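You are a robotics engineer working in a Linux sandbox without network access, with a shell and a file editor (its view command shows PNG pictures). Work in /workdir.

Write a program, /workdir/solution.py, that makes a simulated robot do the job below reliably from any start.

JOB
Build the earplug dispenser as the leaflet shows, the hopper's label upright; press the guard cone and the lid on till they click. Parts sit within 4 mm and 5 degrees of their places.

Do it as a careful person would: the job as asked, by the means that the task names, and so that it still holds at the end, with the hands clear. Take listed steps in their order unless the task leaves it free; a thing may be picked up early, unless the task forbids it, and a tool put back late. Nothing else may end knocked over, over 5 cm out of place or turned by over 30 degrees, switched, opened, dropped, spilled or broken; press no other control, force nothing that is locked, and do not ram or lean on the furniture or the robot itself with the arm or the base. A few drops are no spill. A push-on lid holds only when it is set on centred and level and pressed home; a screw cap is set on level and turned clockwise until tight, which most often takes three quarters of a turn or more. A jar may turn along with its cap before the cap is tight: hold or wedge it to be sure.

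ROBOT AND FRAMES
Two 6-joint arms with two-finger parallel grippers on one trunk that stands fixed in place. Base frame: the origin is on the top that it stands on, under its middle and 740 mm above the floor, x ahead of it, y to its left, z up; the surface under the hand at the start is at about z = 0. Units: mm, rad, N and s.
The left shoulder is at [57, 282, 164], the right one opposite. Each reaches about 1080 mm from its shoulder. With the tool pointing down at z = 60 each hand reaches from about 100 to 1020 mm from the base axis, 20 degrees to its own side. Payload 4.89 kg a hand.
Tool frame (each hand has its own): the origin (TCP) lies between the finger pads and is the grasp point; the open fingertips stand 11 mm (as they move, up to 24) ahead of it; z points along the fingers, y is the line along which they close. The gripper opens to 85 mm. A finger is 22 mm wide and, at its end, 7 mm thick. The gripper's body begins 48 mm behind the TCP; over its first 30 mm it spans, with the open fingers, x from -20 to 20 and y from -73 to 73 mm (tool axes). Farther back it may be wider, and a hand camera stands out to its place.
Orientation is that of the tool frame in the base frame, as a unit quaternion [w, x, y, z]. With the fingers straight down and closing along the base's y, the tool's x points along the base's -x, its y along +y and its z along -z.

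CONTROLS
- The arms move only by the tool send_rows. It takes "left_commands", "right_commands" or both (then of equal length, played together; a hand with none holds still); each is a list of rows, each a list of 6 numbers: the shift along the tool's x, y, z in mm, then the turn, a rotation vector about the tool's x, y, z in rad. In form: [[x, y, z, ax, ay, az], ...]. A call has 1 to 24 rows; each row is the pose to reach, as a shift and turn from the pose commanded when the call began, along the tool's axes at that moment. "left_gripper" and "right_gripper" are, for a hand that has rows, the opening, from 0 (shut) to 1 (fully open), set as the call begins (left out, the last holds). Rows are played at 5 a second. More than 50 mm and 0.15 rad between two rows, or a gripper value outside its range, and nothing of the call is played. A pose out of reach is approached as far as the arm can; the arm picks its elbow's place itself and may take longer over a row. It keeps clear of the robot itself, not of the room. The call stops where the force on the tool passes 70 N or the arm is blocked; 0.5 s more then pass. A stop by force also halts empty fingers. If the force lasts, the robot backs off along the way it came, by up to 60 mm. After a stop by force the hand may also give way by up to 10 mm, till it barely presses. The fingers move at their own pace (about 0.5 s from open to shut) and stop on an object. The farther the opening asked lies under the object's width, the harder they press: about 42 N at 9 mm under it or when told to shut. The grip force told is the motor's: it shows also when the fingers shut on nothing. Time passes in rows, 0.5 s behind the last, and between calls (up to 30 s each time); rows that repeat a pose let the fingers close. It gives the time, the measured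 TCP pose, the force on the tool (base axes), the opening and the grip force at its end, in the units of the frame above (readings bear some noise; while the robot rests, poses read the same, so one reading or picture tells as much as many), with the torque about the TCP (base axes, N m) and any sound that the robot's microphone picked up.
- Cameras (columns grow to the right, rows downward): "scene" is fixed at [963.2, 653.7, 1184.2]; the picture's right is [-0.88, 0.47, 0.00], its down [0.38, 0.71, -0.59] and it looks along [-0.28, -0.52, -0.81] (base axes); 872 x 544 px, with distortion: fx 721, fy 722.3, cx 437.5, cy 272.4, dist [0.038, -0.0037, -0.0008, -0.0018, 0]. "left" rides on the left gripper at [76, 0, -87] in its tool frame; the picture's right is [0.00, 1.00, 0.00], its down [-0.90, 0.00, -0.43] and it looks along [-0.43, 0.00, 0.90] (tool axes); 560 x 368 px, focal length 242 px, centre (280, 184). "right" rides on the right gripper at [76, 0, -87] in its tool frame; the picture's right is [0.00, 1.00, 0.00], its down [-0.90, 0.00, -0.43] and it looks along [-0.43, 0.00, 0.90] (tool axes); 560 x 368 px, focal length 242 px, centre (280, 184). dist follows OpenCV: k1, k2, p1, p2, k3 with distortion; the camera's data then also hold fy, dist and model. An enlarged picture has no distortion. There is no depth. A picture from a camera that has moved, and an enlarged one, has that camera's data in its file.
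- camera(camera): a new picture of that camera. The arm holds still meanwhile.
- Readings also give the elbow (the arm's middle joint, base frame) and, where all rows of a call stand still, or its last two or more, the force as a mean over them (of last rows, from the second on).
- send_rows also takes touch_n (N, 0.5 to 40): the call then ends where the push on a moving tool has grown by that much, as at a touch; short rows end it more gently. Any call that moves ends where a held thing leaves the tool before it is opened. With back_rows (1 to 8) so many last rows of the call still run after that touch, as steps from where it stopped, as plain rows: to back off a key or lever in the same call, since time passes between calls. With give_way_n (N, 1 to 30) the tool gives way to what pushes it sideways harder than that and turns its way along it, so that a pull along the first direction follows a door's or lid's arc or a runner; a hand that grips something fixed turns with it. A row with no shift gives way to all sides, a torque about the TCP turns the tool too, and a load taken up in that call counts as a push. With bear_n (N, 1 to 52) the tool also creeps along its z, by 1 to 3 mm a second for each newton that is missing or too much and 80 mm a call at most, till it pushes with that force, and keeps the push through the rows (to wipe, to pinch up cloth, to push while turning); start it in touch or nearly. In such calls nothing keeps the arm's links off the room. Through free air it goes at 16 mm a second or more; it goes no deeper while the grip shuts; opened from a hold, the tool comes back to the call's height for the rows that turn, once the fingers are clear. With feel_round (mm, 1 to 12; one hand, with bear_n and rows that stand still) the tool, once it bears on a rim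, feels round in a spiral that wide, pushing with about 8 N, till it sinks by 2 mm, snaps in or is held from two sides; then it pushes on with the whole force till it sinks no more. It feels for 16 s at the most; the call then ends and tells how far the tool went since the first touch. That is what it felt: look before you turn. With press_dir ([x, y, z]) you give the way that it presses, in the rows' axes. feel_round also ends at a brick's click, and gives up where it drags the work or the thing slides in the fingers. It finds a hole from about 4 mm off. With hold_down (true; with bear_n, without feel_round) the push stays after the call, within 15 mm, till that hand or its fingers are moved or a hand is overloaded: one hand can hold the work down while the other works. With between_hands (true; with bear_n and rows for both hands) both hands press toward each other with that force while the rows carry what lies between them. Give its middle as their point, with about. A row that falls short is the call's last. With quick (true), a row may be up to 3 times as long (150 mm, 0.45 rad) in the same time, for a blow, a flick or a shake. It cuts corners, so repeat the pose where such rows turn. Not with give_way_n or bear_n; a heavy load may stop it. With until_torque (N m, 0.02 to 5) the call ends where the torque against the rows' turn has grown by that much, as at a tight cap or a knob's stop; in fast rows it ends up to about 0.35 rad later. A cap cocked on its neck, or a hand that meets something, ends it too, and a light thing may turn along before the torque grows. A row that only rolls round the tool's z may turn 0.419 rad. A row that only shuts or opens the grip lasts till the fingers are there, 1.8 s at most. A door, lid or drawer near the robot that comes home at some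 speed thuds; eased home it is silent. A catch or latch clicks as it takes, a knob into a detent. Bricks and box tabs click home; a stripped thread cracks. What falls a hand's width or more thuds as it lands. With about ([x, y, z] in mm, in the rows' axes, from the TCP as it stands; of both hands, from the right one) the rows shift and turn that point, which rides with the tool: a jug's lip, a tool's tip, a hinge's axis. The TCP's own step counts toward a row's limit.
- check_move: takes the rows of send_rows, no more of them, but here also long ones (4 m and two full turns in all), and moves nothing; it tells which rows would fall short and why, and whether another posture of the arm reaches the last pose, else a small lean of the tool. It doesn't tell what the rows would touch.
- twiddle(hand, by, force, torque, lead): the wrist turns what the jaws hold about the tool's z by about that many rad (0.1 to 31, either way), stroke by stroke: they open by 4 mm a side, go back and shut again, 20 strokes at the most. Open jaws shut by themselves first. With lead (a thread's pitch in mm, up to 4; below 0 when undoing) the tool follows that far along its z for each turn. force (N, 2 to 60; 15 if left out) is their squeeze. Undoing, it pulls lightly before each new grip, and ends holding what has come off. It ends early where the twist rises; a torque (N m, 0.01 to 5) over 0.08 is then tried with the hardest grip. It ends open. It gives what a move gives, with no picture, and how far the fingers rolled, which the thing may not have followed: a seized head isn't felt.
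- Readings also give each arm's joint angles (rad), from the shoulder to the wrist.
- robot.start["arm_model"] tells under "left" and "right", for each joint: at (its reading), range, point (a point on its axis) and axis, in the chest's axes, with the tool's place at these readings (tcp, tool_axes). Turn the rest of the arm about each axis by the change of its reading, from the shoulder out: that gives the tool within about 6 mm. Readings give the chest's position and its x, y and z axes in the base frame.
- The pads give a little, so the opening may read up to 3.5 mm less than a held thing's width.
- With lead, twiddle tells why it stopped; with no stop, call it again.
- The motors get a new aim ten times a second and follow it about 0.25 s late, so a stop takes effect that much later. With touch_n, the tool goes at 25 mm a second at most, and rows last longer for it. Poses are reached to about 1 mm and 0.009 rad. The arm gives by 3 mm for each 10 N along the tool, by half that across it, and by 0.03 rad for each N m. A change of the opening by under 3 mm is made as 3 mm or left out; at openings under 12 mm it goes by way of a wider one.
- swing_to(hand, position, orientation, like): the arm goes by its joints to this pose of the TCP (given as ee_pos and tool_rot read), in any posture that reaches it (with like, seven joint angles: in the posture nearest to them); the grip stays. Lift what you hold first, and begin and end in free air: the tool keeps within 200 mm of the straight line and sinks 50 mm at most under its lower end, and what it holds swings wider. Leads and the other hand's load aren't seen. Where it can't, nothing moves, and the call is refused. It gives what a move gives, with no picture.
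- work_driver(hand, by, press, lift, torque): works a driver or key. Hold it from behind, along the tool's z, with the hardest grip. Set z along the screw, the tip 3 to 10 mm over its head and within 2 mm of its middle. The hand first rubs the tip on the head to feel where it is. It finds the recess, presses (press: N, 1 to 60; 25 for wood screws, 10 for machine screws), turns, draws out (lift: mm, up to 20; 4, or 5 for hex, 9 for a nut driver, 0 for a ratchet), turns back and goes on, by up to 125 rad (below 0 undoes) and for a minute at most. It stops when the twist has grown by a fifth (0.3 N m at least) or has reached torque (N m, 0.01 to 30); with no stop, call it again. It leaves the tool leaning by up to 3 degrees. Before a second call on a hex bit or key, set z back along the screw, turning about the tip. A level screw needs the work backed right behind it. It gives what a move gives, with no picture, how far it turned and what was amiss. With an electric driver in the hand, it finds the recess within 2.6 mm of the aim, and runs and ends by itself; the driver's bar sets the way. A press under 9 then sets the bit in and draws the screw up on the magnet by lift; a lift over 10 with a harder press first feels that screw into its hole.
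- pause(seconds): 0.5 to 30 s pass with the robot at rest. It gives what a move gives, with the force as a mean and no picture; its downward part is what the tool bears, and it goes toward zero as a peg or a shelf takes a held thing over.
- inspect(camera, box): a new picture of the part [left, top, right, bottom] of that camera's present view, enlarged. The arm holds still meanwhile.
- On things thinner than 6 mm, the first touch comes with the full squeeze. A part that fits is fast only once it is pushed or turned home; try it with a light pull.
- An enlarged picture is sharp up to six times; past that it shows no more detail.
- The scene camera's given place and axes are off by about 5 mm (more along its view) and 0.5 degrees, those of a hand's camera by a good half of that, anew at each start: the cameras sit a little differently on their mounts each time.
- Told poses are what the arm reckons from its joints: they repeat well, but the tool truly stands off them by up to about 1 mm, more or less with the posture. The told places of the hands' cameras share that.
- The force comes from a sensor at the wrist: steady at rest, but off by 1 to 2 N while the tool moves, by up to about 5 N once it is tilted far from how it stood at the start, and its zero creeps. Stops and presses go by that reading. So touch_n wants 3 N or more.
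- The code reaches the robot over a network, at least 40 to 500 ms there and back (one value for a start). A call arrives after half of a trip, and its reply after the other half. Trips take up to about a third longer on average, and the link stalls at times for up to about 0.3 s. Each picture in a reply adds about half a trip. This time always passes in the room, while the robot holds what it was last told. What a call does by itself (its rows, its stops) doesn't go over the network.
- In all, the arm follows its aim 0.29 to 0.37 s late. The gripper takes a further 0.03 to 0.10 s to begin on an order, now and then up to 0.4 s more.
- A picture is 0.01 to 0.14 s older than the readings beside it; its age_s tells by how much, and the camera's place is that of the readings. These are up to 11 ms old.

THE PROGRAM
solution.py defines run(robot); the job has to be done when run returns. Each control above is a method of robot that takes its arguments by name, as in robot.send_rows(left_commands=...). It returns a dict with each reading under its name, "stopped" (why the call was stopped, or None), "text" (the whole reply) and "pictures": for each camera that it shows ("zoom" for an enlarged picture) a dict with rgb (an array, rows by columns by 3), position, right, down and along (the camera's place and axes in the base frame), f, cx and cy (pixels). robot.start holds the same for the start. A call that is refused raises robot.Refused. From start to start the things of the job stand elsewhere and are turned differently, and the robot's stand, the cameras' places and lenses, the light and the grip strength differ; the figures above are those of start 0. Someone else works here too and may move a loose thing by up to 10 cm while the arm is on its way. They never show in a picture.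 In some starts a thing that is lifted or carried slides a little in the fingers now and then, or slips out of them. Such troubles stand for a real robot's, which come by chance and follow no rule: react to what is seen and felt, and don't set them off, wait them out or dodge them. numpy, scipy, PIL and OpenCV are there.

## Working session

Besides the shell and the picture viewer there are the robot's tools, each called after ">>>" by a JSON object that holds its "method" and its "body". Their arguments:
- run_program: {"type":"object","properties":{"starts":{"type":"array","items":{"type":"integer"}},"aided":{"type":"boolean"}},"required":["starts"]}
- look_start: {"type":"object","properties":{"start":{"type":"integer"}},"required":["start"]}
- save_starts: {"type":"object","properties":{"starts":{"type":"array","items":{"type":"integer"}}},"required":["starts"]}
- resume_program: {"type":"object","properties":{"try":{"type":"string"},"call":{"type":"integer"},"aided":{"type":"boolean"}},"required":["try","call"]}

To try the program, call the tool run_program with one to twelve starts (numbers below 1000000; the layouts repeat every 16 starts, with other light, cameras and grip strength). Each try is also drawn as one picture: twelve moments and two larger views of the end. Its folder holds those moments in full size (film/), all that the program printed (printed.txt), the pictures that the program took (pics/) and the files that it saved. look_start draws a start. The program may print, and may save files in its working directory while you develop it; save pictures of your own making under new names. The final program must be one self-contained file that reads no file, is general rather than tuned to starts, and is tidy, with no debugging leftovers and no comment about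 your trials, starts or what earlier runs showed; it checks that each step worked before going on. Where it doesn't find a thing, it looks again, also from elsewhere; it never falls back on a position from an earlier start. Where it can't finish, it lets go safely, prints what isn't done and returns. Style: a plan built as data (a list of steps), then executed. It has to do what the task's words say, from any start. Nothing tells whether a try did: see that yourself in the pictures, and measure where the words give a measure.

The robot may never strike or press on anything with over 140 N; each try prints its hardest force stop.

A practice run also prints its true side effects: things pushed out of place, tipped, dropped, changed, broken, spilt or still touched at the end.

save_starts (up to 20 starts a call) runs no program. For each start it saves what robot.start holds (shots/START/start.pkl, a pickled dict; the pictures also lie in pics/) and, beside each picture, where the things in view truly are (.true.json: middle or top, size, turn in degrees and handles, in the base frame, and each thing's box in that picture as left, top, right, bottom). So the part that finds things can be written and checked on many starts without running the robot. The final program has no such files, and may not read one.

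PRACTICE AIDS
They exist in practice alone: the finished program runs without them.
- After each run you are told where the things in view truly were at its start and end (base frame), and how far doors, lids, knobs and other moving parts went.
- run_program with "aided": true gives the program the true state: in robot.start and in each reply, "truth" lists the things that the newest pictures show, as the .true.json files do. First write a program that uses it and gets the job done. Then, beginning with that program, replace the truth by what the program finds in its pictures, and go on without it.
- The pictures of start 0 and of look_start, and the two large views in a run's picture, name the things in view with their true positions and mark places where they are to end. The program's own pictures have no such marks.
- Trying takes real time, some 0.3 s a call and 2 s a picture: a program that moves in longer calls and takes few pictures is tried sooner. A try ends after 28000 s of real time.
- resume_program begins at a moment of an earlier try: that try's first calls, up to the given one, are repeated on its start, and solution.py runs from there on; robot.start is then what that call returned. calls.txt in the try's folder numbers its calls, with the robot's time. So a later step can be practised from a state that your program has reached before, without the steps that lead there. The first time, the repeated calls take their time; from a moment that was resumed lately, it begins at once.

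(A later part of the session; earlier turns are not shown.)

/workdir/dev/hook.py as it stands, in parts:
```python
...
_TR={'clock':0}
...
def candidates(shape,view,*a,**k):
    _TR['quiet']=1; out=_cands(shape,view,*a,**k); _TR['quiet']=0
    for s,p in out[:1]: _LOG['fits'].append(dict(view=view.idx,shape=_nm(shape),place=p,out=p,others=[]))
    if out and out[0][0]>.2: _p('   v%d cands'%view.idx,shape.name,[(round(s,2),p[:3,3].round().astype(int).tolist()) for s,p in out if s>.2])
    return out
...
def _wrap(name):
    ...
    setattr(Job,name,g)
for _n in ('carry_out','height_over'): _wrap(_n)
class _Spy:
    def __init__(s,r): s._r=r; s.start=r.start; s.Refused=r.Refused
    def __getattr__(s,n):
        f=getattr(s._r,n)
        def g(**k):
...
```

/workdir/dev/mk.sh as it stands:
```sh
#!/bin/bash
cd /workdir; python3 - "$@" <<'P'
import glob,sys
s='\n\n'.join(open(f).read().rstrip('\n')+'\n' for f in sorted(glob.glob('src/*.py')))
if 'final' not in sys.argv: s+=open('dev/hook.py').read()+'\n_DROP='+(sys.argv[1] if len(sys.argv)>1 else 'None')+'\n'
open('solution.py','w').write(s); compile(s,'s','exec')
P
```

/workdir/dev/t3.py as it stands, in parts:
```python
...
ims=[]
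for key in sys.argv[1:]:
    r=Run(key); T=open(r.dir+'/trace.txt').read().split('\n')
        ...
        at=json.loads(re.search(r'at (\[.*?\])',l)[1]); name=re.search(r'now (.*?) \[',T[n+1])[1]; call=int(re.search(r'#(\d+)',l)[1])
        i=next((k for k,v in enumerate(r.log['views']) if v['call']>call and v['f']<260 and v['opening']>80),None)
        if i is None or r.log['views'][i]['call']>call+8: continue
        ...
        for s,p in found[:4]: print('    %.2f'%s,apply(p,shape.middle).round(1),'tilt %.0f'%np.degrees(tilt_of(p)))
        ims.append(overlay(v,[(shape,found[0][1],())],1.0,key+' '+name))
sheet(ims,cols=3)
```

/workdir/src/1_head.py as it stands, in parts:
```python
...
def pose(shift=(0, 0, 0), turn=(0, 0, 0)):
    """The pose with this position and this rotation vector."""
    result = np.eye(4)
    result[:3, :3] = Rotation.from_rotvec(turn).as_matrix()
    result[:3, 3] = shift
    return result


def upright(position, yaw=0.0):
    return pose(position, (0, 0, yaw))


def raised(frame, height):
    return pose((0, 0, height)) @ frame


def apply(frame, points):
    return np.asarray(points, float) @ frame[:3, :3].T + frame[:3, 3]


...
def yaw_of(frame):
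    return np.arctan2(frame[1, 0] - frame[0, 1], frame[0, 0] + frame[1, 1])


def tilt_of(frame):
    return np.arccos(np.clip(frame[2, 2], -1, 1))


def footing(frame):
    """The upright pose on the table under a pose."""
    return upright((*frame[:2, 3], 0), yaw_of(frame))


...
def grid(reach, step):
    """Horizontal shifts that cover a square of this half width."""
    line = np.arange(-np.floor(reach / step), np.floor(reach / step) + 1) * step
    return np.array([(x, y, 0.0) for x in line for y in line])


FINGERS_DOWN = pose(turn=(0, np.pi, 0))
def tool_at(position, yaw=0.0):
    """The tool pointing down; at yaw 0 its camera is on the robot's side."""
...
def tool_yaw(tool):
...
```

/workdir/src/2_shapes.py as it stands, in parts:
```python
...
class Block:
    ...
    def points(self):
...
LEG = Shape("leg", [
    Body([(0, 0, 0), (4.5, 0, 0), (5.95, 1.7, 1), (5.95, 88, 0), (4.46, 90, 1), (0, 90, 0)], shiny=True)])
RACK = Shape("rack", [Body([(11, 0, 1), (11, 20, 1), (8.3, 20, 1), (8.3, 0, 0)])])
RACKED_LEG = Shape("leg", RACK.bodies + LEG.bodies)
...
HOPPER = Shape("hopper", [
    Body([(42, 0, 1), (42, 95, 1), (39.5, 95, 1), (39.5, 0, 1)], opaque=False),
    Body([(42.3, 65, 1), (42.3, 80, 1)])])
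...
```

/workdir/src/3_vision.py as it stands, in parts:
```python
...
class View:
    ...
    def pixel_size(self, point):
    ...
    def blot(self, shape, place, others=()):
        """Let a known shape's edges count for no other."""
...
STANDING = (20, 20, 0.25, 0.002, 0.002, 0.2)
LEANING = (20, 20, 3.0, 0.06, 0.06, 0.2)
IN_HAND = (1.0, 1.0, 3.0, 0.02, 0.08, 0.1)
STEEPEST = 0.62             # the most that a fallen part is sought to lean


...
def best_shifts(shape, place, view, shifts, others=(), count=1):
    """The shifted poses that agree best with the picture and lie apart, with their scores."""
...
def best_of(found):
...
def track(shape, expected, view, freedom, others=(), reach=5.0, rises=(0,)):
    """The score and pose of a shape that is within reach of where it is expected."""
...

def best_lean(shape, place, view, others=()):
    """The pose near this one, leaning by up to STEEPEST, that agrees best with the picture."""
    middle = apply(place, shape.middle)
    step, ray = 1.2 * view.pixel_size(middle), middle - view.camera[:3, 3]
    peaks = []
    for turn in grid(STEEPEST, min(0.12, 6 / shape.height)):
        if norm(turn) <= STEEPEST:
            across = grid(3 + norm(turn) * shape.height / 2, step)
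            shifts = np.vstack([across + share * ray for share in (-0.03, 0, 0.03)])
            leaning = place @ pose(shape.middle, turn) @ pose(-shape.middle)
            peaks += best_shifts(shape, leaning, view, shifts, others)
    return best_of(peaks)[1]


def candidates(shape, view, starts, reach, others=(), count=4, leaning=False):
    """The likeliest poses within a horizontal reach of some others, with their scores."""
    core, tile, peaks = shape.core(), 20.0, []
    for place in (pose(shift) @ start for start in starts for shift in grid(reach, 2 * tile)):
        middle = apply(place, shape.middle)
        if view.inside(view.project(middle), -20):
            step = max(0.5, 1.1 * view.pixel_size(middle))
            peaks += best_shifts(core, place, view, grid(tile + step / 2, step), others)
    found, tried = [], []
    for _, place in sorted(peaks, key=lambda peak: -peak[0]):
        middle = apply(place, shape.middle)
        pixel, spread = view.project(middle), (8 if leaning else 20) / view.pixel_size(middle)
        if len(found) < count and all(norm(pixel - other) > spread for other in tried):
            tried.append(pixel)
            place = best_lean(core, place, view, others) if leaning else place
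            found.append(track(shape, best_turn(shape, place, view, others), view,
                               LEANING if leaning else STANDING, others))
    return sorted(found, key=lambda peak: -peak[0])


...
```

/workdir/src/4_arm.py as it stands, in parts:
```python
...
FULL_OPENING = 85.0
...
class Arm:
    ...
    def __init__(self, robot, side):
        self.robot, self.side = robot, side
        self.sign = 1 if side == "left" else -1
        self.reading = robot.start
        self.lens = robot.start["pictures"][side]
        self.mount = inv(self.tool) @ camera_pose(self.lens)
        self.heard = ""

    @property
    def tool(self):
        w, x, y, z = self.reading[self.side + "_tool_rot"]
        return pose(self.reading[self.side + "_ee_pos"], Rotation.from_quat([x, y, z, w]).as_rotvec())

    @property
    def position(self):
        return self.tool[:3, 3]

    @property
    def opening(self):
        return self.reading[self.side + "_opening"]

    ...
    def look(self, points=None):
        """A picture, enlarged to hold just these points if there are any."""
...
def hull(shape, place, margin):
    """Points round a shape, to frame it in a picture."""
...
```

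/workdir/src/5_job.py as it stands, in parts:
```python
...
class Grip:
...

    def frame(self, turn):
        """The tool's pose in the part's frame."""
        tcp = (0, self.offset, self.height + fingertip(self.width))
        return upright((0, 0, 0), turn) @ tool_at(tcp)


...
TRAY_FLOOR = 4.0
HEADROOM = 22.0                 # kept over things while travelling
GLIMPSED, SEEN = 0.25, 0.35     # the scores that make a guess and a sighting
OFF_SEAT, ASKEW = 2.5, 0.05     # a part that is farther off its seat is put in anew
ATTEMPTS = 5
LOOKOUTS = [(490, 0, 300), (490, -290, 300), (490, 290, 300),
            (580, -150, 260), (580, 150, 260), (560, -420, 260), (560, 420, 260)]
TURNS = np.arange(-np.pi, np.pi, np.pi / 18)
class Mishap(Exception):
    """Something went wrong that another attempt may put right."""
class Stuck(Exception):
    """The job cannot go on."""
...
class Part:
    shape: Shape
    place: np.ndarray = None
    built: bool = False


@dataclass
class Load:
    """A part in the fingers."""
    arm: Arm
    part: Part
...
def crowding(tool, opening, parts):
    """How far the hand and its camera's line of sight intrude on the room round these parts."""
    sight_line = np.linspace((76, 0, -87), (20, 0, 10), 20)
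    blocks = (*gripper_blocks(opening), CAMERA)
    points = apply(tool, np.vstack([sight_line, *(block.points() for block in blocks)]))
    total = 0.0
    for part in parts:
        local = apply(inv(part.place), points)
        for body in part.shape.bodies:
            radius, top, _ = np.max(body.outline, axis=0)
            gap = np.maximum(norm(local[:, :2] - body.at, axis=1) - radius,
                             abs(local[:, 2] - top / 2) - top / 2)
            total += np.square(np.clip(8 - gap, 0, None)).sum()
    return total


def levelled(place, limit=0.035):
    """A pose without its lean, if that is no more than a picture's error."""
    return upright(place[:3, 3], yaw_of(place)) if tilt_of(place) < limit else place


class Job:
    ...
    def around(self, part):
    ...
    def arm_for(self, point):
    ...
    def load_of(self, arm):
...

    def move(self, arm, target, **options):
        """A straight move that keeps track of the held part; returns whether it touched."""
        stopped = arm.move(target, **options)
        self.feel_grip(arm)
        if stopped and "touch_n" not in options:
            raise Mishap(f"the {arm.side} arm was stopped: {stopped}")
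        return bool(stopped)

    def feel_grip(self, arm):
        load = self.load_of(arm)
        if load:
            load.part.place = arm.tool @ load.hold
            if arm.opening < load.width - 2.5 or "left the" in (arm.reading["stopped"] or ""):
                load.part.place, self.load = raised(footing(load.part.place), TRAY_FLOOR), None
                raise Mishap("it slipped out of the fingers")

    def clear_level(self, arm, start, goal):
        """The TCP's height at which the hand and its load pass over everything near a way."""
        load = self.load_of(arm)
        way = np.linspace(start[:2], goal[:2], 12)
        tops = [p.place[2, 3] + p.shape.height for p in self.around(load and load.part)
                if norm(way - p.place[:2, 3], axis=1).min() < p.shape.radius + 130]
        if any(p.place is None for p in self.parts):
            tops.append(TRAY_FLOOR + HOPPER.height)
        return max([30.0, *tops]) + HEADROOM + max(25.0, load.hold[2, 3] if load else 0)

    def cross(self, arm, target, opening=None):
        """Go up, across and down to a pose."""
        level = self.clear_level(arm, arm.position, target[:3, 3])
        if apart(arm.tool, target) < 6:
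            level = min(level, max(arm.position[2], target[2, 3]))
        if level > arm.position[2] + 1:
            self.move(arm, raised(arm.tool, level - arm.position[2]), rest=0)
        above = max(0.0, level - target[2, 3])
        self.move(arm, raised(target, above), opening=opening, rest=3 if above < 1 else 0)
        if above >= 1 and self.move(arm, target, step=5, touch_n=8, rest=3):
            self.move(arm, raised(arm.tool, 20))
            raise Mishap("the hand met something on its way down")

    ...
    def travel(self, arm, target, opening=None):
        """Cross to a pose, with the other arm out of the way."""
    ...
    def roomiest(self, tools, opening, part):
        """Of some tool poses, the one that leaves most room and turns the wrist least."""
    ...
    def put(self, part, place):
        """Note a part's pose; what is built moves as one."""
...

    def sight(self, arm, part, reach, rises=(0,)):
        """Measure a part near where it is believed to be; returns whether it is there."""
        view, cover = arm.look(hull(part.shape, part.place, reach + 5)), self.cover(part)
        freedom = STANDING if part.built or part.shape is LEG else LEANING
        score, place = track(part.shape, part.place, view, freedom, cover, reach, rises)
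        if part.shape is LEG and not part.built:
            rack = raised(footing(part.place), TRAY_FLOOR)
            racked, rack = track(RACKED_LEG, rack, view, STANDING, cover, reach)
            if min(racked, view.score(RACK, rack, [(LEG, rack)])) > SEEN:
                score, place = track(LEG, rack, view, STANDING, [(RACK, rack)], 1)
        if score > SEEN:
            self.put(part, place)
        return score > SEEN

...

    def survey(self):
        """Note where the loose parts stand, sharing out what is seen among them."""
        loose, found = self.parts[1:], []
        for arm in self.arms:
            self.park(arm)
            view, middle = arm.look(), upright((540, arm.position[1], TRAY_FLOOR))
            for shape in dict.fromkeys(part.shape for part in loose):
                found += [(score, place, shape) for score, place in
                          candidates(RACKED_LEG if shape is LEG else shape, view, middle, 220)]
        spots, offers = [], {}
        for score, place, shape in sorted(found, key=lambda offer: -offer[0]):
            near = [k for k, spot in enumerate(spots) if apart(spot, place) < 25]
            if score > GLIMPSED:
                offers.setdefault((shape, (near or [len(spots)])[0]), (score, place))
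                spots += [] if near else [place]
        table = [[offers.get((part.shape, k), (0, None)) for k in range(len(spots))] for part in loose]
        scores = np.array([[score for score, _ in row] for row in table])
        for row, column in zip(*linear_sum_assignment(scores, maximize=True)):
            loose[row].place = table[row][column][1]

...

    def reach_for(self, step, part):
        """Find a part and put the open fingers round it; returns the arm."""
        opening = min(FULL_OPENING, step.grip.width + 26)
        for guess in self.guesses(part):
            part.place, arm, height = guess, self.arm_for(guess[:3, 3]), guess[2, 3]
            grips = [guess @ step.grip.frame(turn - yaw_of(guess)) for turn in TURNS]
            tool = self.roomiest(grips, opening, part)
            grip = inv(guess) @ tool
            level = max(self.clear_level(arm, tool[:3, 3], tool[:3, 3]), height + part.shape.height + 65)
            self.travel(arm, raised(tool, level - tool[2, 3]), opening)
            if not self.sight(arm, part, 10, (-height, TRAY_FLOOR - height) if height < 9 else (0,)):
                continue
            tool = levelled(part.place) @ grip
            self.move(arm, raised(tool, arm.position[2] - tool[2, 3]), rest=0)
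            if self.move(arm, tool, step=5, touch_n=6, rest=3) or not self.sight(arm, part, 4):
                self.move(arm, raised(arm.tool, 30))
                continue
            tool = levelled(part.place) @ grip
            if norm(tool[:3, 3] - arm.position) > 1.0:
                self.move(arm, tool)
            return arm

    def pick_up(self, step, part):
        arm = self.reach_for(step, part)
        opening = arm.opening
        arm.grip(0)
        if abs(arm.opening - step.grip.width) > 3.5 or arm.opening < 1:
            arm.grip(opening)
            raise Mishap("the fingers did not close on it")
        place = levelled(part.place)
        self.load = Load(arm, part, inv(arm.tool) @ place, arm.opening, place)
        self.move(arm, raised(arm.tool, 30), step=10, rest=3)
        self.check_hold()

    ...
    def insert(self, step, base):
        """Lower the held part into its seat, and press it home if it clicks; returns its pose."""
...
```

View /workdir/view/a.png

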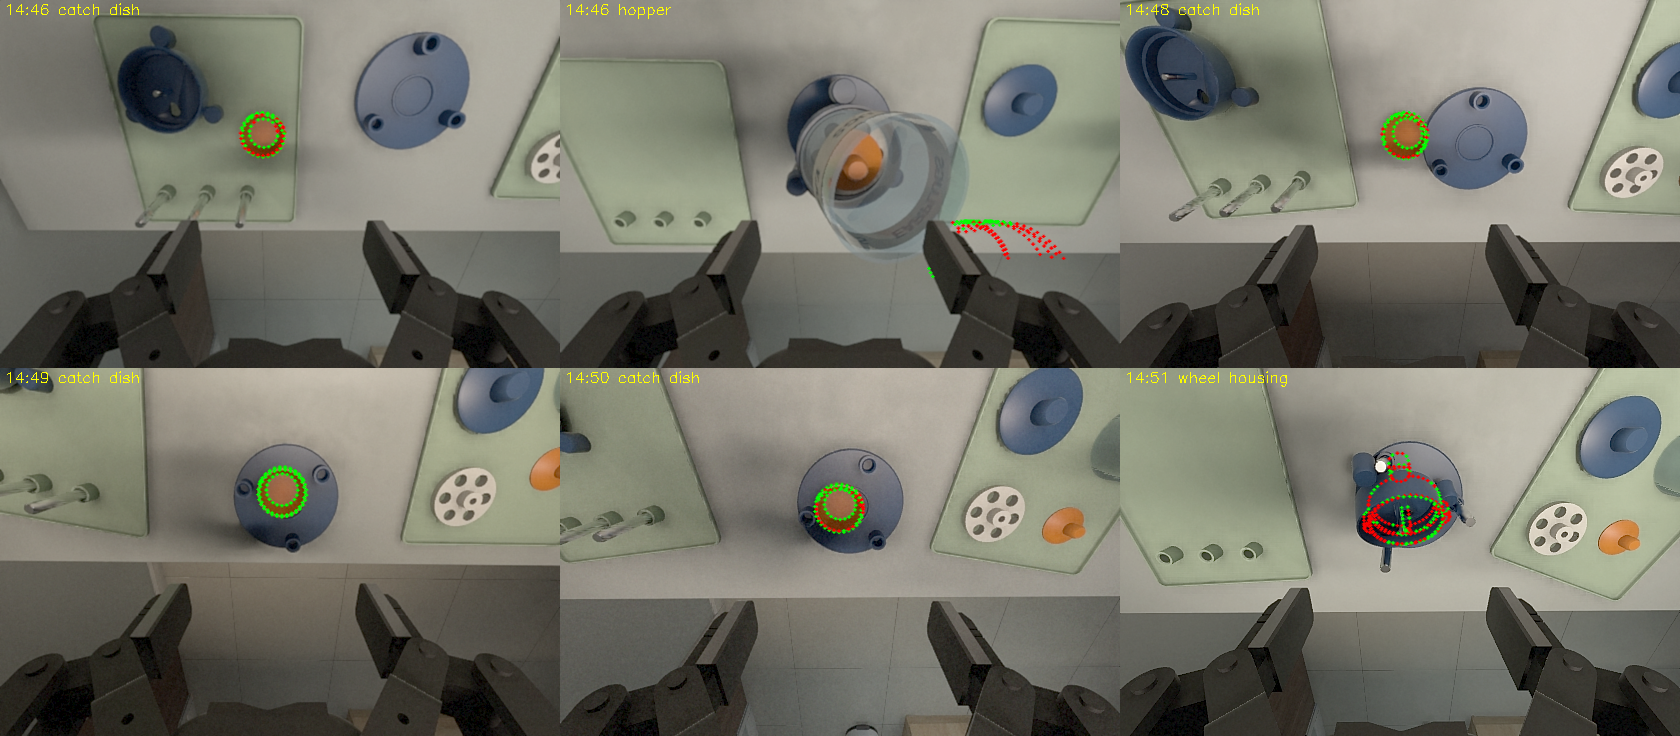

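```bash
cd /workdir; python3 - <<'P'
s=open('src/3_vision.py').read()
a=s.index("def best_lean("); b=s.index("def candidates(")
s=s[:a]+'''def best_lean(shape, place, view, others=()):
    """The leaning pose near this one that agrees best with the picture."""
    middle, steepest = apply(place, shape.middle), min(0.62, 20 / shape.height)
    step, ray = max(1.0, 1.2 * view.pixel_size(middle)), middle - view.camera[:3, 3]
    peaks = []
    for turn in grid(steepest, steepest / 5.1):
        if norm(turn) <= steepest:
            across = grid(3 + norm(turn) * shape.height / 2, step)
            shifts = np.vstack([across + share * ray for share in (-0.03, 0, 0.03)])
            leaning = place @ pose(shape.middle, turn) @ pose(-shape.middle)
            peaks += best_shifts(shape, leaning, view, shifts, others)
    return best_of(peaks)[1]


'''+s[b:]
s=s.replace("STEEPEST = 0.62             # the most that a fallen part is sought to lean\n","")
s=s.replace("step = max(0.5, 1.1 * view.pixel_size(middle))\n            peaks += best_shifts(core","step = max(0.8, 1.1 * view.pixel_size(middle))\n            peaks += best_shifts(core")
open('src/3_vision.py','w').write(s)

s=open('src/5_job.py').read()
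def rep(a,b):
    global s
    assert s.count(a)==1,(s.count(a),a)
    s=s.replace(a,b)
def between(a,b,new):
    global s
    i=s.index(a); j=s.index(b,i); s=s[:i]+new+s[j:]
rep("""    built: bool = False
""","""    built: bool = False
    fell_from: float = 0.0  # after a fall, the height under which it must be

    @property
    def top(self):
        return self.place[2, 3] + self.shape.height
""")
rep("ATTEMPTS = 5\n","ATTEMPTS = 5\nWORKPLACE = (340, -540), (700, 540)\n")
rep("""    total = 0.0
    for part in parts:""","""    gaps = [points[:, 2] - TRAY_FLOOR]
    for part in parts:""")
between("            gap = np.maximum(norm(local","def levelled",'''            gaps.append(np.maximum(norm(local[:, :2] - body.at, axis=1) - radius,
                                   abs(local[:, 2] - top / 2) - top / 2))
    return np.square(np.clip(8 - np.array(gaps), 0, None)).sum()


''')
between("    def move(self, arm, target","    def cross(",'''    def move(self, arm, target, **options):
        """A straight move that keeps track of the held part; returns whether it touched."""
        start = arm.position
        stopped = arm.move(target, **options)
        self.feel_grip(arm)
        if stopped and "touch_n" not in options:
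            back = start - arm.position
            arm.move(pose(back * 40 / max(40, norm(back))) @ arm.tool)
            raise Mishap(f"the {arm.side} arm met something")
        return bool(stopped)

    def feel_grip(self, arm):
        load = self.load_of(arm)
        if load:
            load.part.place = arm.tool @ load.hold
            if arm.opening < load.width - 2.5 or "left the" in (arm.reading["stopped"] or ""):
                load.part.fell_from, self.load = load.part.top + 15, None
                raise Mishap("it slipped out of the fingers")

    def highest(self, places, but):
        """The height of the things near some places."""
        return max([30.0, *(p.top for p in self.around(but) if
                            norm(places - p.place[:2, 3], axis=1).min() < p.shape.radius + 130)])

    def clear_level(self, arm, start, goal):
        """The TCP's height at which the hand and its load pass over everything near a way."""
        load = self.load_of(arm)
        top = self.highest(np.linspace(start[:2], goal[:2], 12), load and load.part)
        unseen = [TRAY_FLOOR + HOPPER.height if p.place is None else p.fell_from for p in self.parts]
        return max(top, *unseen) + HEADROOM + max(25.0, load.hold[2, 3] if load else 0)

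''')
between("    def sight(self","    def survey(",'''    def sight(self, arm, part, reach, rises=(0,), least=SEEN):
        """Measure a part near where it is believed to be; returns whether it is there."""
        view, cover = arm.look(hull(part.shape, part.place, reach + 5)), self.cover(part)
        if part.fell_from:
            self.blot_others(part, view)
        freedom = STANDING if part.built or part.shape is LEG else LEANING
        score, place = track(part.shape, part.place, view, freedom, cover, reach, rises)
        if part.shape is LEG:
            rack = raised(footing(part.place), TRAY_FLOOR)
            racked, rack = track(RACKED_LEG, rack, view, STANDING, cover, reach)
            if min(racked, view.score(RACK, rack, [(LEG, rack)])) > SEEN:
                score, place = track(LEG, rack, view, STANDING, [(RACK, rack)], 1)
        if score > least:
            self.put(part, place)
        return score > least

    def blot_others(self, part, view):
        """Keep the other parts in a picture from being taken for this one."""
        for other in self.around(part):
            cover = [(shape, place) for shape, place in self.cover(other) if place is not part.place]
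            if not other.built:
                score, place = track(other.shape, other.place, view, STANDING, cover, 8)
                if score > SEEN:
                    view.blot(other.shape, place, cover)
            elif not part.built:
                view.blot(other.shape, other.place, cover)

    def spot(self, part, view):
        """Where a wide picture suggests that a part is, likeliest first."""
        self.blot_others(part, view)
        below = footing(view.tool @ FINGERS_DOWN)
        level = part.place[2, 3] if part.built and part.place is not None else TRAY_FLOOR
        cover = [(self.load.part.shape, self.load.part.place)] if self.load else []
        found = [pair for shape in [part.shape] + [RACKED_LEG] * (part.shape is LEG)
                 for pair in candidates(shape, view, [raised(below, level)], 200, cover, 5)]
        if part.fell_from:
            levels = np.arange(2, self.highest(below[None, :2, 3], part) + 10, 8)
            found += candidates(part.shape, view, [raised(below, z) for z in levels], 80,
                                count=6, leaning=True)
        return [place for score, place in sorted(found, key=lambda pair: -pair[0])
                if score > GLIMPSED and (np.clip(place[:2, 3], *WORKPLACE) == place[:2, 3]).all()]

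    def guesses(self, part):
        """Places where a part may be, from ever more points of view."""
        lookouts = list(LOOKOUTS)
        if part.place is not None:
            x, y = part.place[:2, 3]
            lookouts.sort(key=lambda lookout: np.hypot(lookout[0] - x, lookout[1] - y))
            lookouts.insert(0, (max(x, 420), y, self.highest(np.array([(x, y)]), part) + 140))
            if not part.fell_from:
                yield part.place
        for lookout in lookouts:
            arm = self.load.arm if self.load else self.arm_for(lookout)
            level = max(lookout[2], self.clear_level(arm, lookout, lookout))
            self.travel(arm, tool_at((*lookout[:2], level)), None if self.load else FULL_OPENING)
            yield from self.spot(part, arm.look())[:2]
        raise Stuck(f"the {part.shape.name} is not to be seen")

''')
rep("shape, view, middle, 220)]","shape, view, [middle], 200)]")
between("    def reach_for(","    def pick_up(",'''    def best_grip(self, step, part):
        """The tool's pose in a part's frame that leaves most room."""
        place = levelled(part.place)
        tools = [place @ step.grip.frame(turn - yaw_of(place)) for turn in TURNS]
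        return inv(place) @ self.roomiest(tools, step.grip.opening, part)

    def reach_for(self, step, part):
        """Find a part and put the open fingers round it; returns the arm."""
        for guess in self.guesses(part):
            part.place, arm = guess, self.arm_for(guess[:3, 3])
            tool = guess @ self.best_grip(step, part)
            level = max(self.clear_level(arm, tool[:3, 3], tool[:3, 3]), part.top + 65)
            self.travel(arm, tool_at((*tool[:2, 3], level), tool_yaw(tool)), step.grip.opening)
            if not self.sight(arm, part, 10, range(-12, 13, 4) if part.fell_from else (-4, 0)):
                continue
            grip = self.best_grip(step, part)
            tool = levelled(part.place) @ grip
            self.move(arm, raised(tool, arm.position[2] - tool[2, 3]), rest=0)
            if (self.move(arm, tool, step=5, touch_n=6, rest=3)
                    or not self.sight(arm, part, 4, least=GLIMPSED)):
                self.move(arm, raised(arm.tool, 30))
                continue
            tool = levelled(part.place) @ grip
            if norm(tool[:3, 3] - arm.position) > 1.0:
                self.move(arm, tool)
            return arm

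''')
rep("""        opening = arm.opening
        arm.grip(0)""","""        arm.grip(0)""")
rep("            arm.grip(opening)\n","            arm.grip(step.grip.opening)\n")
rep("        place = levelled(part.place)\n        self.load = Load","        place, part.fell_from = levelled(part.place), 0.0\n        self.load = Load")
rep('''    def frame(self, turn):''','''    @property
    def opening(self):
        return self.width + 26

    def frame(self, turn):''')
open('src/5_job.py','w').write(s)
s=open('dev/hook.py').read()
s=s.replace("for _n in ('carry_out','height_over'): _wrap(_n)","""for _n in ('carry_out','height_over'): _wrap(_n)
_blot=Job.blot_others
def _b(*a):
    _TR['quiet']=1; _blot(*a); _TR['quiet']=0
Job.blot_others=_b""")
s=s.replace("[(round(s,2),p[:3,3].round().astype(int).tolist()) for s,p in out if s>.2])","[(round(s,2),p[:3,3].round().astype(int).tolist(),int(np.degrees(tilt_of(p)))) for s,p in out[:3] if s>.2])")
open('dev/hook.py','w').write(s)
P
grep -n "yaw_of(start)\|def spot" src/5_job.py; dev/mk.sh "dict(shapes=['catch dish','wheel housing','metering wheel','guard cone','hopper','lid'],calls=[1,2,2,3,3,4],most=9)"
```

```text
226:    def spot(self, part, view):
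```

```bash
cd /workdir; python3 - <<'P'
s=open('src/5_job.py').read()
def rep(a,b):
    global s
    assert s.count(a)==1,(s.count(a),a)
    s=s.replace(a,b)
rep("""        below = footing(view.tool @ FINGERS_DOWN)
        level = part.place[2, 3] if part.built and part.place is not None else TRAY_FLOOR
""","""        level, yaw = (0 if part.built else TRAY_FLOOR), 0
        if part.built and part.place is not None:
            level, yaw = part.place[2, 3], yaw_of(part.place)
        below = upright((*view.tool[:2, 3], 0), yaw)
""")
open('src/5_job.py','w').write(s)
P
dev/mk.sh "dict(shapes=['catch dish','wheel housing','metering wheel','guard cone','hopper','lid'],calls=[1,2,2,3,3,4],most=9)"
cat > dev/drops.sh <<'P'
#!/bin/bash
for d in /workdir/runs/$1_start*; do echo "## $(basename $d)"; grep -E "PRINT|! |end, cpu|Traceback" $d/trace.txt | grep -v "heard: snap\|slipped out" | cut -c1-${2:-130}; done
P
chmod +x dev/drops.sh
```

```text
(no output)
```

>>> {"method": "run_program", "body": {"starts": [46,47,48,49,50,51], "aided": true}}

```text
start 46: the program ran to its end; ended at 846 s after 298 calls; force stops 0; side effects: none; picture: runs/015_start46/film.png
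truly, at the start (base frame, mm): dispenser foot middle [513.0, -45.0, 18.0], turned -147.0 degrees; dispenser leg middle [651.0, -380.0, 49.0], turned 90.0 degrees; dispenser leg middle [652.0, -320.0, 49.0], turned 90.0 degrees; dispenser leg middle [652.0, -260.0, 49.0], turned 90.0 degrees; catch dish middle [567.0, -243.0, 16.0], turned 90.0 degrees; wheel housing middle [496.0, -344.0, 32.0], turned 90.0 degrees; metering wheel middle [593.0, 181.0, 18.0], turned 89.0 degrees; clear hopper middle [477.0, 310.0, 52.0], turned -92.0 degrees; guard cone middle [595.0, 291.0, 18.0], turned 89.0 degrees; hopper lid middle [473.0, 183.0, 21.0], turned 89.0 degrees; leg tray middle [567.0, -305.0, 12.0], turned 90.0 degrees; hopper tray middle [524.0, 238.0, 6.0], turned 89.0 degrees; leaflet middle [237.0, -30.0, 133.0], turned 97.0 degrees
truly, at the end (base frame, mm): dispenser foot middle [513.0, -45.0, 18.0], turned -147.0 degrees; dispenser leg middle [538.0, 5.0, 59.0], turned 131.0 degrees; dispenser leg middle [457.0, -47.0, 59.0], turned 124.0 degrees; dispenser leg middle [543.0, -91.0, 59.0], turned 77.0 degrees; catch dish middle [513.0, -45.0, 26.0], turned 80.0 degrees; wheel housing middle [502.0, -45.0, 116.0], turned 93.0 degrees; metering wheel middle [512.0, -44.0, 118.0], turned 93.0 degrees; clear hopper middle [514.0, -50.0, 171.0], turned -88.0 degrees; guard cone middle [512.0, -44.0, 146.0], turned 81.0 degrees; hopper lid middle [473.0, 183.0, 21.0], turned 89.0 degrees; hopper tray middle [524.0, 238.0, 6.0], turned 89.0 degrees; leg tray middle [567.0, -305.0, 12.0], turned 90.0 degrees; leaflet middle [237.0, -30.0, 133.0], turned 97.0 degrees
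The catch dish: it slipped out of the fingers.
The metering wheel: it slipped out of the fingers.
The guard cone: it slipped out of the fingers.
The hopper: it slipped out of the fingers.
Stopped, as the hopper is not to be seen. Not put in: hopper, lid.

start 47: the program ran to its end; ended at 582 s after 217 calls; force stops 0; side effects: none; picture: runs/015_start47/film.png
truly, at the start (base frame, mm): dispenser foot middle [630.0, -6.0, 18.0], turned -61.0 degrees; dispenser leg middle [614.0, -331.0, 49.0], turned 105.0 degrees; dispenser leg middle [598.0, -273.0, 49.0], turned 105.0 degrees; dispenser leg middle [583.0, -215.0, 49.0], turned 105.0 degrees; catch dish middle [496.0, -220.0, 16.0], turned 105.0 degrees; wheel housing middle [455.0, -337.0, 32.0], turned 105.0 degrees; metering wheel middle [615.0, 256.0, 18.0], turned 104.0 degrees; clear hopper middle [469.0, 341.0, 52.0], turned 140.0 degrees; guard cone middle [561.0, 390.0, 18.0], turned 99.0 degrees; hopper lid middle [499.0, 225.0, 21.0], turned 104.0 degrees; leg tray middle [512.0, -280.0, 12.0], turned 105.0 degrees; hopper tray middle [533.0, 292.0, 6.0], turned 104.0 degrees; leaflet middle [204.0, -33.0, 133.0], turned 84.0 degrees
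truly, at the end (base frame, mm): dispenser foot middle [630.0, -6.0, 18.0], turned -61.0 degrees; dispenser leg middle [679.0, 21.0, 59.0], turned 103.0 degrees; dispenser leg middle [628.0, -62.0, 59.0], turned 123.0 degrees; dispenser leg middle [582.0, 23.0, 59.0], turned 123.0 degrees; catch dish middle [630.0, -6.0, 26.0], turned 110.0 degrees; wheel housing middle [621.0, 0.0, 116.0], turned 58.0 degrees; metering wheel middle [629.0, -5.0, 118.0], turned 124.0 degrees; clear hopper middle [469.0, 341.0, 52.0], turned 140.0 degrees; guard cone middle [561.0, 390.0, 18.0], turned 99.0 degrees; hopper lid middle [499.0, 225.0, 21.0], turned 104.0 degrees; leg tray middle [512.0, -280.0, 12.0], turned 105.0 degrees; hopper tray middle [533.0, 292.0, 6.0], turned 104.0 degrees; leaflet middle [213.0, -33.0, 133.0], turned 86.0 degrees
The catch dish: it slipped out of the fingers.
The wheel housing: it slipped out of the fingers.
The metering wheel: it slipped out of the fingers.
Stopped, as the metering wheel is not to be seen. Not put in: metering wheel, guard cone, hopper, lid.

start 48: the program ran to its end; ended at 533 s after 206 calls; force stops 0; side effects: none; picture: runs/015_start48/film.png
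truly, at the start (base frame, mm): dispenser foot middle [502.0, -23.0, 18.0], turned -25.0 degrees; dispenser leg middle [567.0, -385.0, 49.0], turned 95.0 degrees; dispenser leg middle [562.0, -325.0, 49.0], turned 95.0 degrees; dispenser leg middle [556.0, -266.0, 49.0], turned 95.0 degrees; catch dish middle [470.0, -257.0, 16.0], turned 95.0 degrees; wheel housing middle [409.0, -365.0, 32.0], turned 95.0 degrees; metering wheel middle [545.0, 206.0, 18.0], turned 87.0 degrees; clear hopper middle [441.0, 334.0, 52.0], turned -44.0 degrees; guard cone middle [551.0, 315.0, 18.0], turned 87.0 degrees; hopper lid middle [426.0, 211.0, 21.0], turned 87.0 degrees; hopper tray middle [478.0, 264.0, 6.0], turned 87.0 degrees; leg tray middle [476.0, -318.0, 12.0], turned 95.0 degrees; leaflet middle [189.0, -82.0, 133.0], turned 87.0 degrees
truly, at the end (base frame, mm): dispenser foot middle [502.0, -23.0, 18.0], turned -25.0 degrees; dispenser leg middle [526.0, 27.0, 59.0], turned 116.0 degrees; dispenser leg middle [534.0, -69.0, 59.0], turned 96.0 degrees; dispenser leg middle [447.0, -28.0, 59.0], turned 123.0 degrees; catch dish middle [503.0, -23.0, 26.0], turned 68.0 degrees; wheel housing middle [492.0, -24.0, 116.0], turned 94.0 degrees; metering wheel middle [502.0, -23.0, 118.0], turned 94.0 degrees; clear hopper middle [441.0, 334.0, 52.0], turned -44.0 degrees; guard cone middle [551.0, 315.0, 18.0], turned 87.0 degrees; hopper lid middle [426.0, 211.0, 21.0], turned 87.0 degrees; leg tray middle [476.0, -318.0, 12.0], turned 95.0 degrees; hopper tray middle [478.0, 264.0, 6.0], turned 87.0 degrees; leaflet middle [207.0, -90.0, 133.0], turned 92.0 degrees
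The catch dish: it slipped out of the fingers.
The wheel housing: it slipped out of the fingers.
The metering wheel: it slipped out of the fingers.
Stopped, as the metering wheel is not to be seen. Not put in: metering wheel, guard cone, hopper, lid.

start 49: the program ran to its end; ended at 701 s after 310 calls; force stops 0; side effects: none; picture: runs/015_start49/film.png
truly, at the start (base frame, mm): dispenser foot middle [628.0, -88.0, 18.0], turned 41.0 degrees; dispenser leg middle [597.0, -468.0, 49.0], turned 79.0 degrees; dispenser leg middle [608.0, -409.0, 49.0], turned 79.0 degrees; dispenser leg middle [619.0, -350.0, 49.0], turned 79.0 degrees; catch dish middle [539.0, -317.0, 16.0], turned 79.0 degrees; wheel housing middle [451.0, -404.0, 32.0], turned 79.0 degrees; metering wheel middle [621.0, 146.0, 18.0], turned 90.0 degrees; clear hopper middle [487.0, 254.0, 52.0], turned 90.0 degrees; guard cone middle [586.0, 256.0, 18.0], turned 63.0 degrees; hopper lid middle [501.0, 146.0, 21.0], turned 90.0 degrees; hopper tray middle [552.0, 202.0, 6.0], turned 90.0 degrees; leg tray middle [527.0, -378.0, 12.0], turned 79.0 degrees; leaflet middle [216.0, -62.0, 133.0], turned 80.0 degrees
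truly, at the end (base frame, mm): dispenser foot middle [628.0, -88.0, 18.0], turned 41.0 degrees; dispenser leg middle [592.0, -45.0, 59.0], turned 50.0 degrees; dispenser leg middle [683.0, -78.0, 59.0], turned 79.0 degrees; dispenser leg middle [609.0, -141.0, 59.0], turned 59.0 degrees; catch dish middle [629.0, -88.0, 26.0], turned 28.0 degrees; wheel housing middle [621.0, -80.0, 116.0], turned 41.0 degrees; metering wheel middle [628.0, -88.0, 118.0], turned 101.0 degrees; clear hopper middle [627.0, -88.0, 166.0], turned 86.0 degrees; guard cone middle [628.0, -88.0, 146.0], turned 30.0 degrees; hopper lid middle [627.0, -88.0, 223.0], turned 90.0 degrees; leg tray middle [527.0, -378.0, 12.0], turned 79.0 degrees; hopper tray middle [552.0, 202.0, 6.0], turned 90.0 degrees; leaflet middle [244.0, -76.0, 133.0], turned 88.0 degrees
The catch dish: it slipped out of the fingers.
The wheel housing: it slipped out of the fingers.
The metering wheel: it slipped out of the fingers.
The guard cone: it slipped out of the fingers.
The hopper: it slipped out of the fingers.
The lid: it slipped out of the fingers.
The dispenser is built.

start 50: the program ran to its end; ended at 788 s after 286 calls; force stops 0; side effects: none; picture: runs/015_start50/film.png
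truly, at the start (base frame, mm): dispenser foot middle [573.0, -3.0, 18.0], turned 70.0 degrees; dispenser leg middle [599.0, -386.0, 49.0], turned 97.0 degrees; dispenser leg middle [592.0, -326.0, 49.0], turned 97.0 degrees; dispenser leg middle [584.0, -267.0, 49.0], turned 97.0 degrees; catch dish middle [497.0, -261.0, 16.0], turned 97.0 degrees; wheel housing middle [441.0, -371.0, 32.0], turned 97.0 degrees; metering wheel middle [585.0, 188.0, 18.0], turned 80.0 degrees; clear hopper middle [499.0, 334.0, 52.0], turned 18.0 degrees; guard cone middle [604.0, 296.0, 18.0], turned 80.0 degrees; hopper lid middle [467.0, 208.0, 21.0], turned 80.0 degrees; hopper tray middle [526.0, 255.0, 6.0], turned 80.0 degrees; leg tray middle [505.0, -323.0, 12.0], turned 97.0 degrees; leaflet middle [222.0, -94.0, 133.0], turned 90.0 degrees
truly, at the end (base frame, mm): dispenser foot middle [573.0, -3.0, 18.0], turned 70.0 degrees; dispenser leg middle [582.0, -59.0, 59.0], turned 98.0 degrees; dispenser leg middle [616.0, 33.0, 59.0], turned 127.0 degrees; dispenser leg middle [520.0, 16.0, 59.0], turned 98.0 degrees; catch dish middle [573.0, -3.0, 26.0], turned 35.0 degrees; wheel housing middle [563.0, 0.0, 116.0], turned 70.0 degrees; metering wheel middle [573.0, -3.0, 118.0], turned 70.0 degrees; clear hopper middle [655.0, 549.0, 42.0], turned -17.0 degrees; guard cone middle [573.0, -3.0, 146.0], turned 75.0 degrees; hopper lid middle [467.0, 208.0, 21.0], turned 80.0 degrees; leg tray middle [505.0, -323.0, 12.0], turned 97.0 degrees; hopper tray middle [526.0, 255.0, 6.0], turned 80.0 degrees; leaflet middle [222.0, -94.0, 133.0], turned 90.0 degrees
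The catch dish: it slipped out of the fingers.
The wheel housing: it slipped out of the fingers.
The metering wheel: it slipped out of the fingers.
The guard cone: it slipped out of the fingers.
The hopper: it slipped out of the fingers.
Stopped, as the hopper is not to be seen. Not put in: hopper, lid.

start 51: the program ran to its end; ended at 746 s after 311 calls; force stops 0; side effects: none; picture: runs/015_start51/film.png
truly, at the start (base frame, mm): dispenser foot middle [534.0, -94.0, 18.0], turned -120.0 degrees; dispenser leg middle [613.0, -438.0, 49.0], turned 93.0 degrees; dispenser leg middle [609.0, -378.0, 49.0], turned 93.0 degrees; dispenser leg middle [606.0, -318.0, 49.0], turned 93.0 degrees; catch dish middle [521.0, -305.0, 16.0], turned 93.0 degrees; wheel housing middle [456.0, -411.0, 32.0], turned 93.0 degrees; metering wheel middle [576.0, 110.0, 18.0], turned 69.0 degrees; clear hopper middle [489.0, 259.0, 52.0], turned 69.0 degrees; guard cone middle [592.0, 209.0, 18.0], turned -106.0 degrees; hopper lid middle [464.0, 153.0, 21.0], turned 69.0 degrees; hopper tray middle [531.0, 187.0, 6.0], turned 69.0 degrees; leg tray middle [524.0, -367.0, 12.0], turned 93.0 degrees; leaflet middle [195.0, -71.0, 133.0], turned 80.0 degrees
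truly, at the end (base frame, mm): dispenser foot middle [534.0, -94.0, 18.0], turned -120.0 degrees; dispenser leg middle [582.0, -121.0, 59.0], turned 94.0 degrees; dispenser leg middle [485.0, -122.0, 59.0], turned 63.0 degrees; dispenser leg middle [533.0, -38.0, 59.0], turned 64.0 degrees; catch dish middle [534.0, -94.0, 26.0], turned 65.0 degrees; wheel housing middle [524.0, -99.0, 116.0], turned 120.0 degrees; metering wheel middle [534.0, -94.0, 118.0], turned 60.0 degrees; clear hopper middle [534.0, -93.0, 166.0], turned 69.0 degrees; guard cone middle [533.0, -94.0, 146.0], turned -102.0 degrees; hopper lid middle [534.0, -93.0, 223.0], turned 70.0 degrees; leg tray middle [524.0, -367.0, 12.0], turned 93.0 degrees; hopper tray middle [531.0, 187.0, 6.0], turned 69.0 degrees; leaflet middle [230.0, -86.0, 133.0], turned 90.0 degrees
The catch dish: it slipped out of the fingers.
The wheel housing: it slipped out of the fingers.
The metering wheel: it slipped out of the fingers.
The guard cone: it slipped out of the fingers.
The hopper: it slipped out of the fingers.
The lid: it slipped out of the fingers.
The dispenser is built.
```

```bash
cd /workdir; dev/drops.sh 015
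```

```text
## 015_start46
  111 #34       ! forced drop at [559.0, -210.0, 147.0] row 2 of 8
  111 #34       ! now catch dish [559, -212, 16] t0 y78
  357 #143       ! forced drop at [513.0, -44.0, 159.0] row 6 of 7
  357 #143       ! now wheel housing [502, -45, 116] t0 y93
  412 #165       ! forced drop at [581.0, 150.0, 207.0] row 2 of 12
  412 #165       ! now metering wheel [581, 151, 22] t6 y88
  502 #200       ! forced drop at [595.0, 292.0, 71.0] row 7 of 7
  502 #200       ! now guard cone [595, 292, 18] t0 y88
  598 #238       ! forced drop at [510.0, -3.0, 256.0] row 5 of 7
  598 #238       ! now hopper [514, -50, 171] t8 y-88
  833 #296 PRINT Stopped, as the hopper is not to be seen. Not put in: hopper, lid.
  845 #298 end, cpu 255
## 015_start47
  108 #35       ! forced drop at [629.0, -6.0, 126.0] row 4 of 16
  108 #35       ! now catch dish [630, -7, 26] t0 y112
  297 #123       ! send_rows the right upper arm leant on something, up to 12 N
  299 #124       ! send_rows the right upper arm leant on something, up to 11 N
  300 #125       ! send_rows the right upper arm leant on something, up to 10 N
  301 #126       ! send_rows the right upper arm leant on something, up to 9 N
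  328 #142       ! forced drop at [524.0, -215.0, 178.0] row 5 of 16
  328 #142       ! now wheel housing [514, -214, 32] t0 y87
  462 #191       ! forced drop at [630.0, -6.0, 220.0] row 10 of 13
  462 #191       ! now metering wheel [629, -5, 118] t0 y124
  571 #216 PRINT Stopped, as the metering wheel is not to be seen. Not put in: metering wheel, guard cone, hopper, lid.
  582 #217 end, cpu 191
## 015_start48
   97 #33       ! forced drop at [489.0, -123.0, 145.0] row 5 of 9
   97 #33       ! now catch dish [499, -133, 12] t0 y113
  301 #138       ! forced drop at [502.0, -22.0, 188.0] row 14 of 16
  301 #138       ! now wheel housing [492, -24, 116] t0 y95
  403 #178       ! forced drop at [503.0, -23.0, 188.0] row 5 of 7
  403 #178       ! now metering wheel [502, -23, 118] t0 y94
  522 #205 PRINT Stopped, as the metering wheel is not to be seen. Not put in: metering wheel, guard cone, hopper, lid.
  533 #206 end, cpu 187
## 015_start49
  102 #34       ! forced drop at [625.0, -100.0, 146.0] row 9 of 10
  102 #34       ! now catch dish [634, -101, 30] t0 y28
  299 #139       ! forced drop at [621.0, -99.0, 185.0] row 12 of 16
  299 #139       ! now wheel housing [615, -91, 132] t0 y41
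  393 #174       ! forced drop at [621.0, 146.0, 106.0] row 2 of 6
  393 #174       ! now metering wheel [621, 146, 18] t0 y90
  474 #210       ! forced drop at [586.0, 256.0, 104.0] row 2 of 6
  474 #210       ! now guard cone [586, 256, 18] t0 y59
  550 #246       ! forced drop at [486.0, 295.0, 213.0] row 4 of 7
  550 #246       ! now hopper [485, 262, 52] t0 y85
  642 #284       ! forced drop at [502.0, 146.0, 107.0] row 2 of 8
  642 #284       ! now lid [501, 146, 21] t0 y90
  696 #309 PRINT The dispenser is built.
  701 #310 end, cpu 196
## 015_start50
  108 #33       ! forced drop at [568.0, -16.0, 147.0] row 9 of 10
  108 #33       ! now catch dish [556, -30, 29] t8 y55
  328 #138       ! forced drop at [449.0, -369.0, 144.0] row 3 of 5
  328 #138       ! now wheel housing [440, -370, 32] t0 y98
  434 #175       ! forced drop at [584.0, 188.0, 138.0] row 3 of 6
  434 #175       ! now metering wheel [585, 188, 18] t0 y76
  526 #212       ! forced drop at [604.0, 296.0, 203.0] row 6 of 6
  526 #212       ! now guard cone [604, 296, 18] t0 y75
  618 #250       ! forced drop at [514.0, 307.0, 272.0] row 3 of 12
  618 #250       ! now hopper [655, 549, 42] t90 y-17
  776 #284 PRINT Stopped, as the hopper is not to be seen. Not put in: hopper, lid.
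  788 #286 end, cpu 255
## 015_start51
  106 #33       ! forced drop at [522.0, -275.0, 146.0] row 2 of 9
  106 #33       ! now catch dish [527, -299, 16] t0 y95
  321 #138       ! forced drop at [531.0, -106.0, 186.0] row 11 of 15
  321 #138       ! now wheel housing [521, -112, 132] t0 y120
  422 #174       ! forced drop at [533.0, -94.0, 217.0] row 11 of 11
  422 #174       ! now metering wheel [534, -94, 118] t0 y60
  507 #210       ! forced drop at [592.0, 209.0, 73.0] row 6 of 6
  507 #210       ! now guard cone [592, 209, 18] t0 y-104
  587 #246       ! forced drop at [489.0, 300.0, 260.0] row 6 of 7
  587 #246       ! now hopper [490, 269, 52] t0 y69
  684 #285       ! forced drop at [464.0, 152.0, 87.0] row 1 of 8
  684 #285       ! now lid [464, 153, 21] t0 y70
  741 #310 PRINT The dispenser is built.
  746 #311 end, cpu 194
```

```bash
cd /workdir; grep -A14 "#178 .*now" runs/015_start48/trace.txt | cut -c1-170; grep -A10 "#238 .*now" runs/015_start46/trace.txt | cut -c1-170; sed -i "s/for key in sys.argv\[1:\]:/for key,only in [a.split('/') for a in sys.argv[1:]]:/; s/        i=next((k for/        if only not in name: continue\n        i=next((k for/; s/,1.0,key+' '+name))/,1.5,key+' '+name))/; s/sheet(ims,cols=3)/sheet(ims,cols=2)/" dev/t3.py; python3 dev/t3.py 15:48/metering 15:47/metering 15:46/hopper 15:51/metering
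```

```text
  403 #178       ! now metering wheel [502, -23, 118] t0 y94
  411 #179       ~ true in-hand change [0.5, 0.0, 45.6] tilt 0 open 0.0 at [502.0, -23.0, 118.0]
  411 #179 PRINT The metering wheel: it slipped out of the fingers.
  420 #183    v57 cands metering wheel [(0.21, [515, -23, 59], 0), (0.21, [488, -14, 82], 20)]
  435 #186    v58 cands metering wheel [(0.28, [515, -25, 76], 7)]
  451 #189    v59 metering wheel 0.20 [507.2, -24.5, 93.4] t[-3.8, -1.7] y-26.2 moved 18.7    TRUE [502, -23, 118] t0 y94
  522 #205 PRINT Stopped, as the metering wheel is not to be seen. Not put in: metering wheel, guard cone, hopper, lid.
  533 #206 end, cpu 187
  598 #238       ! now hopper [514, -50, 171] t8 y-88
  604 #239       ~ true in-hand change [-1.5, -6.4, 43.9] tilt 8 open 0.0 at [514.0, -50.0, 171.0]
  604 #239 PRINT The hopper: it slipped out of the fingers.
  617 #245    v73 cands hopper [(0.37, [532, -66, 114], 10), (0.34, [542, -68, 93], 12), (0.34, [533, -66, 108], 11)]
  645 #247    v74 hopper 0.30 [528.7, -65.9, 114.9] t[-8.1, 7.1] y0.1 moved 3.3    TRUE [514, -50, 171] t8 y-88
  652 #249    v75 hopper 0.15 [532.4, -61.6, 104.9] t[-9.7, 7.6] y-0.0 moved 16.8    TRUE [514, -50, 171] t8 y-88
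  666 #254    v76 cands hopper [(0.23, [696, 183, 4], 0)]
  666 #254    v76 cands hopper [(0.33, [529, -72, 117], 13), (0.33, [528, -71, 123], 12), (0.22, [445, 56, 13], 5)]
  701 #259    v77 hopper 0.30 [531.6, -67.9, 114.0] t[-8.4, 10.0] y0.1 moved 5.9    TRUE [514, -50, 171] t8 y-88
  705 #261    v78 hopper 0.30 [527.3, -69.0, 122.1] t[-7.9, 9.8] y0.0 moved 2.4    TRUE [514, -50, 171] t8 y-88
  711 #263    v79 cands hopper [(0.23, [446, -139, 4], 0), (0.22, [467, -218, 4], 0)]sed: -e expression #1, char 57: unknown option to 's'
Traceback (most recent call last):
  File "/workdir/dev/t3.py", line 20, in <module>
    r=Run(key); T=open(r.dir+'/trace.txt').read().split('\n')
  File "<string>", line 8, in __init__
IndexError: list index out of range
```

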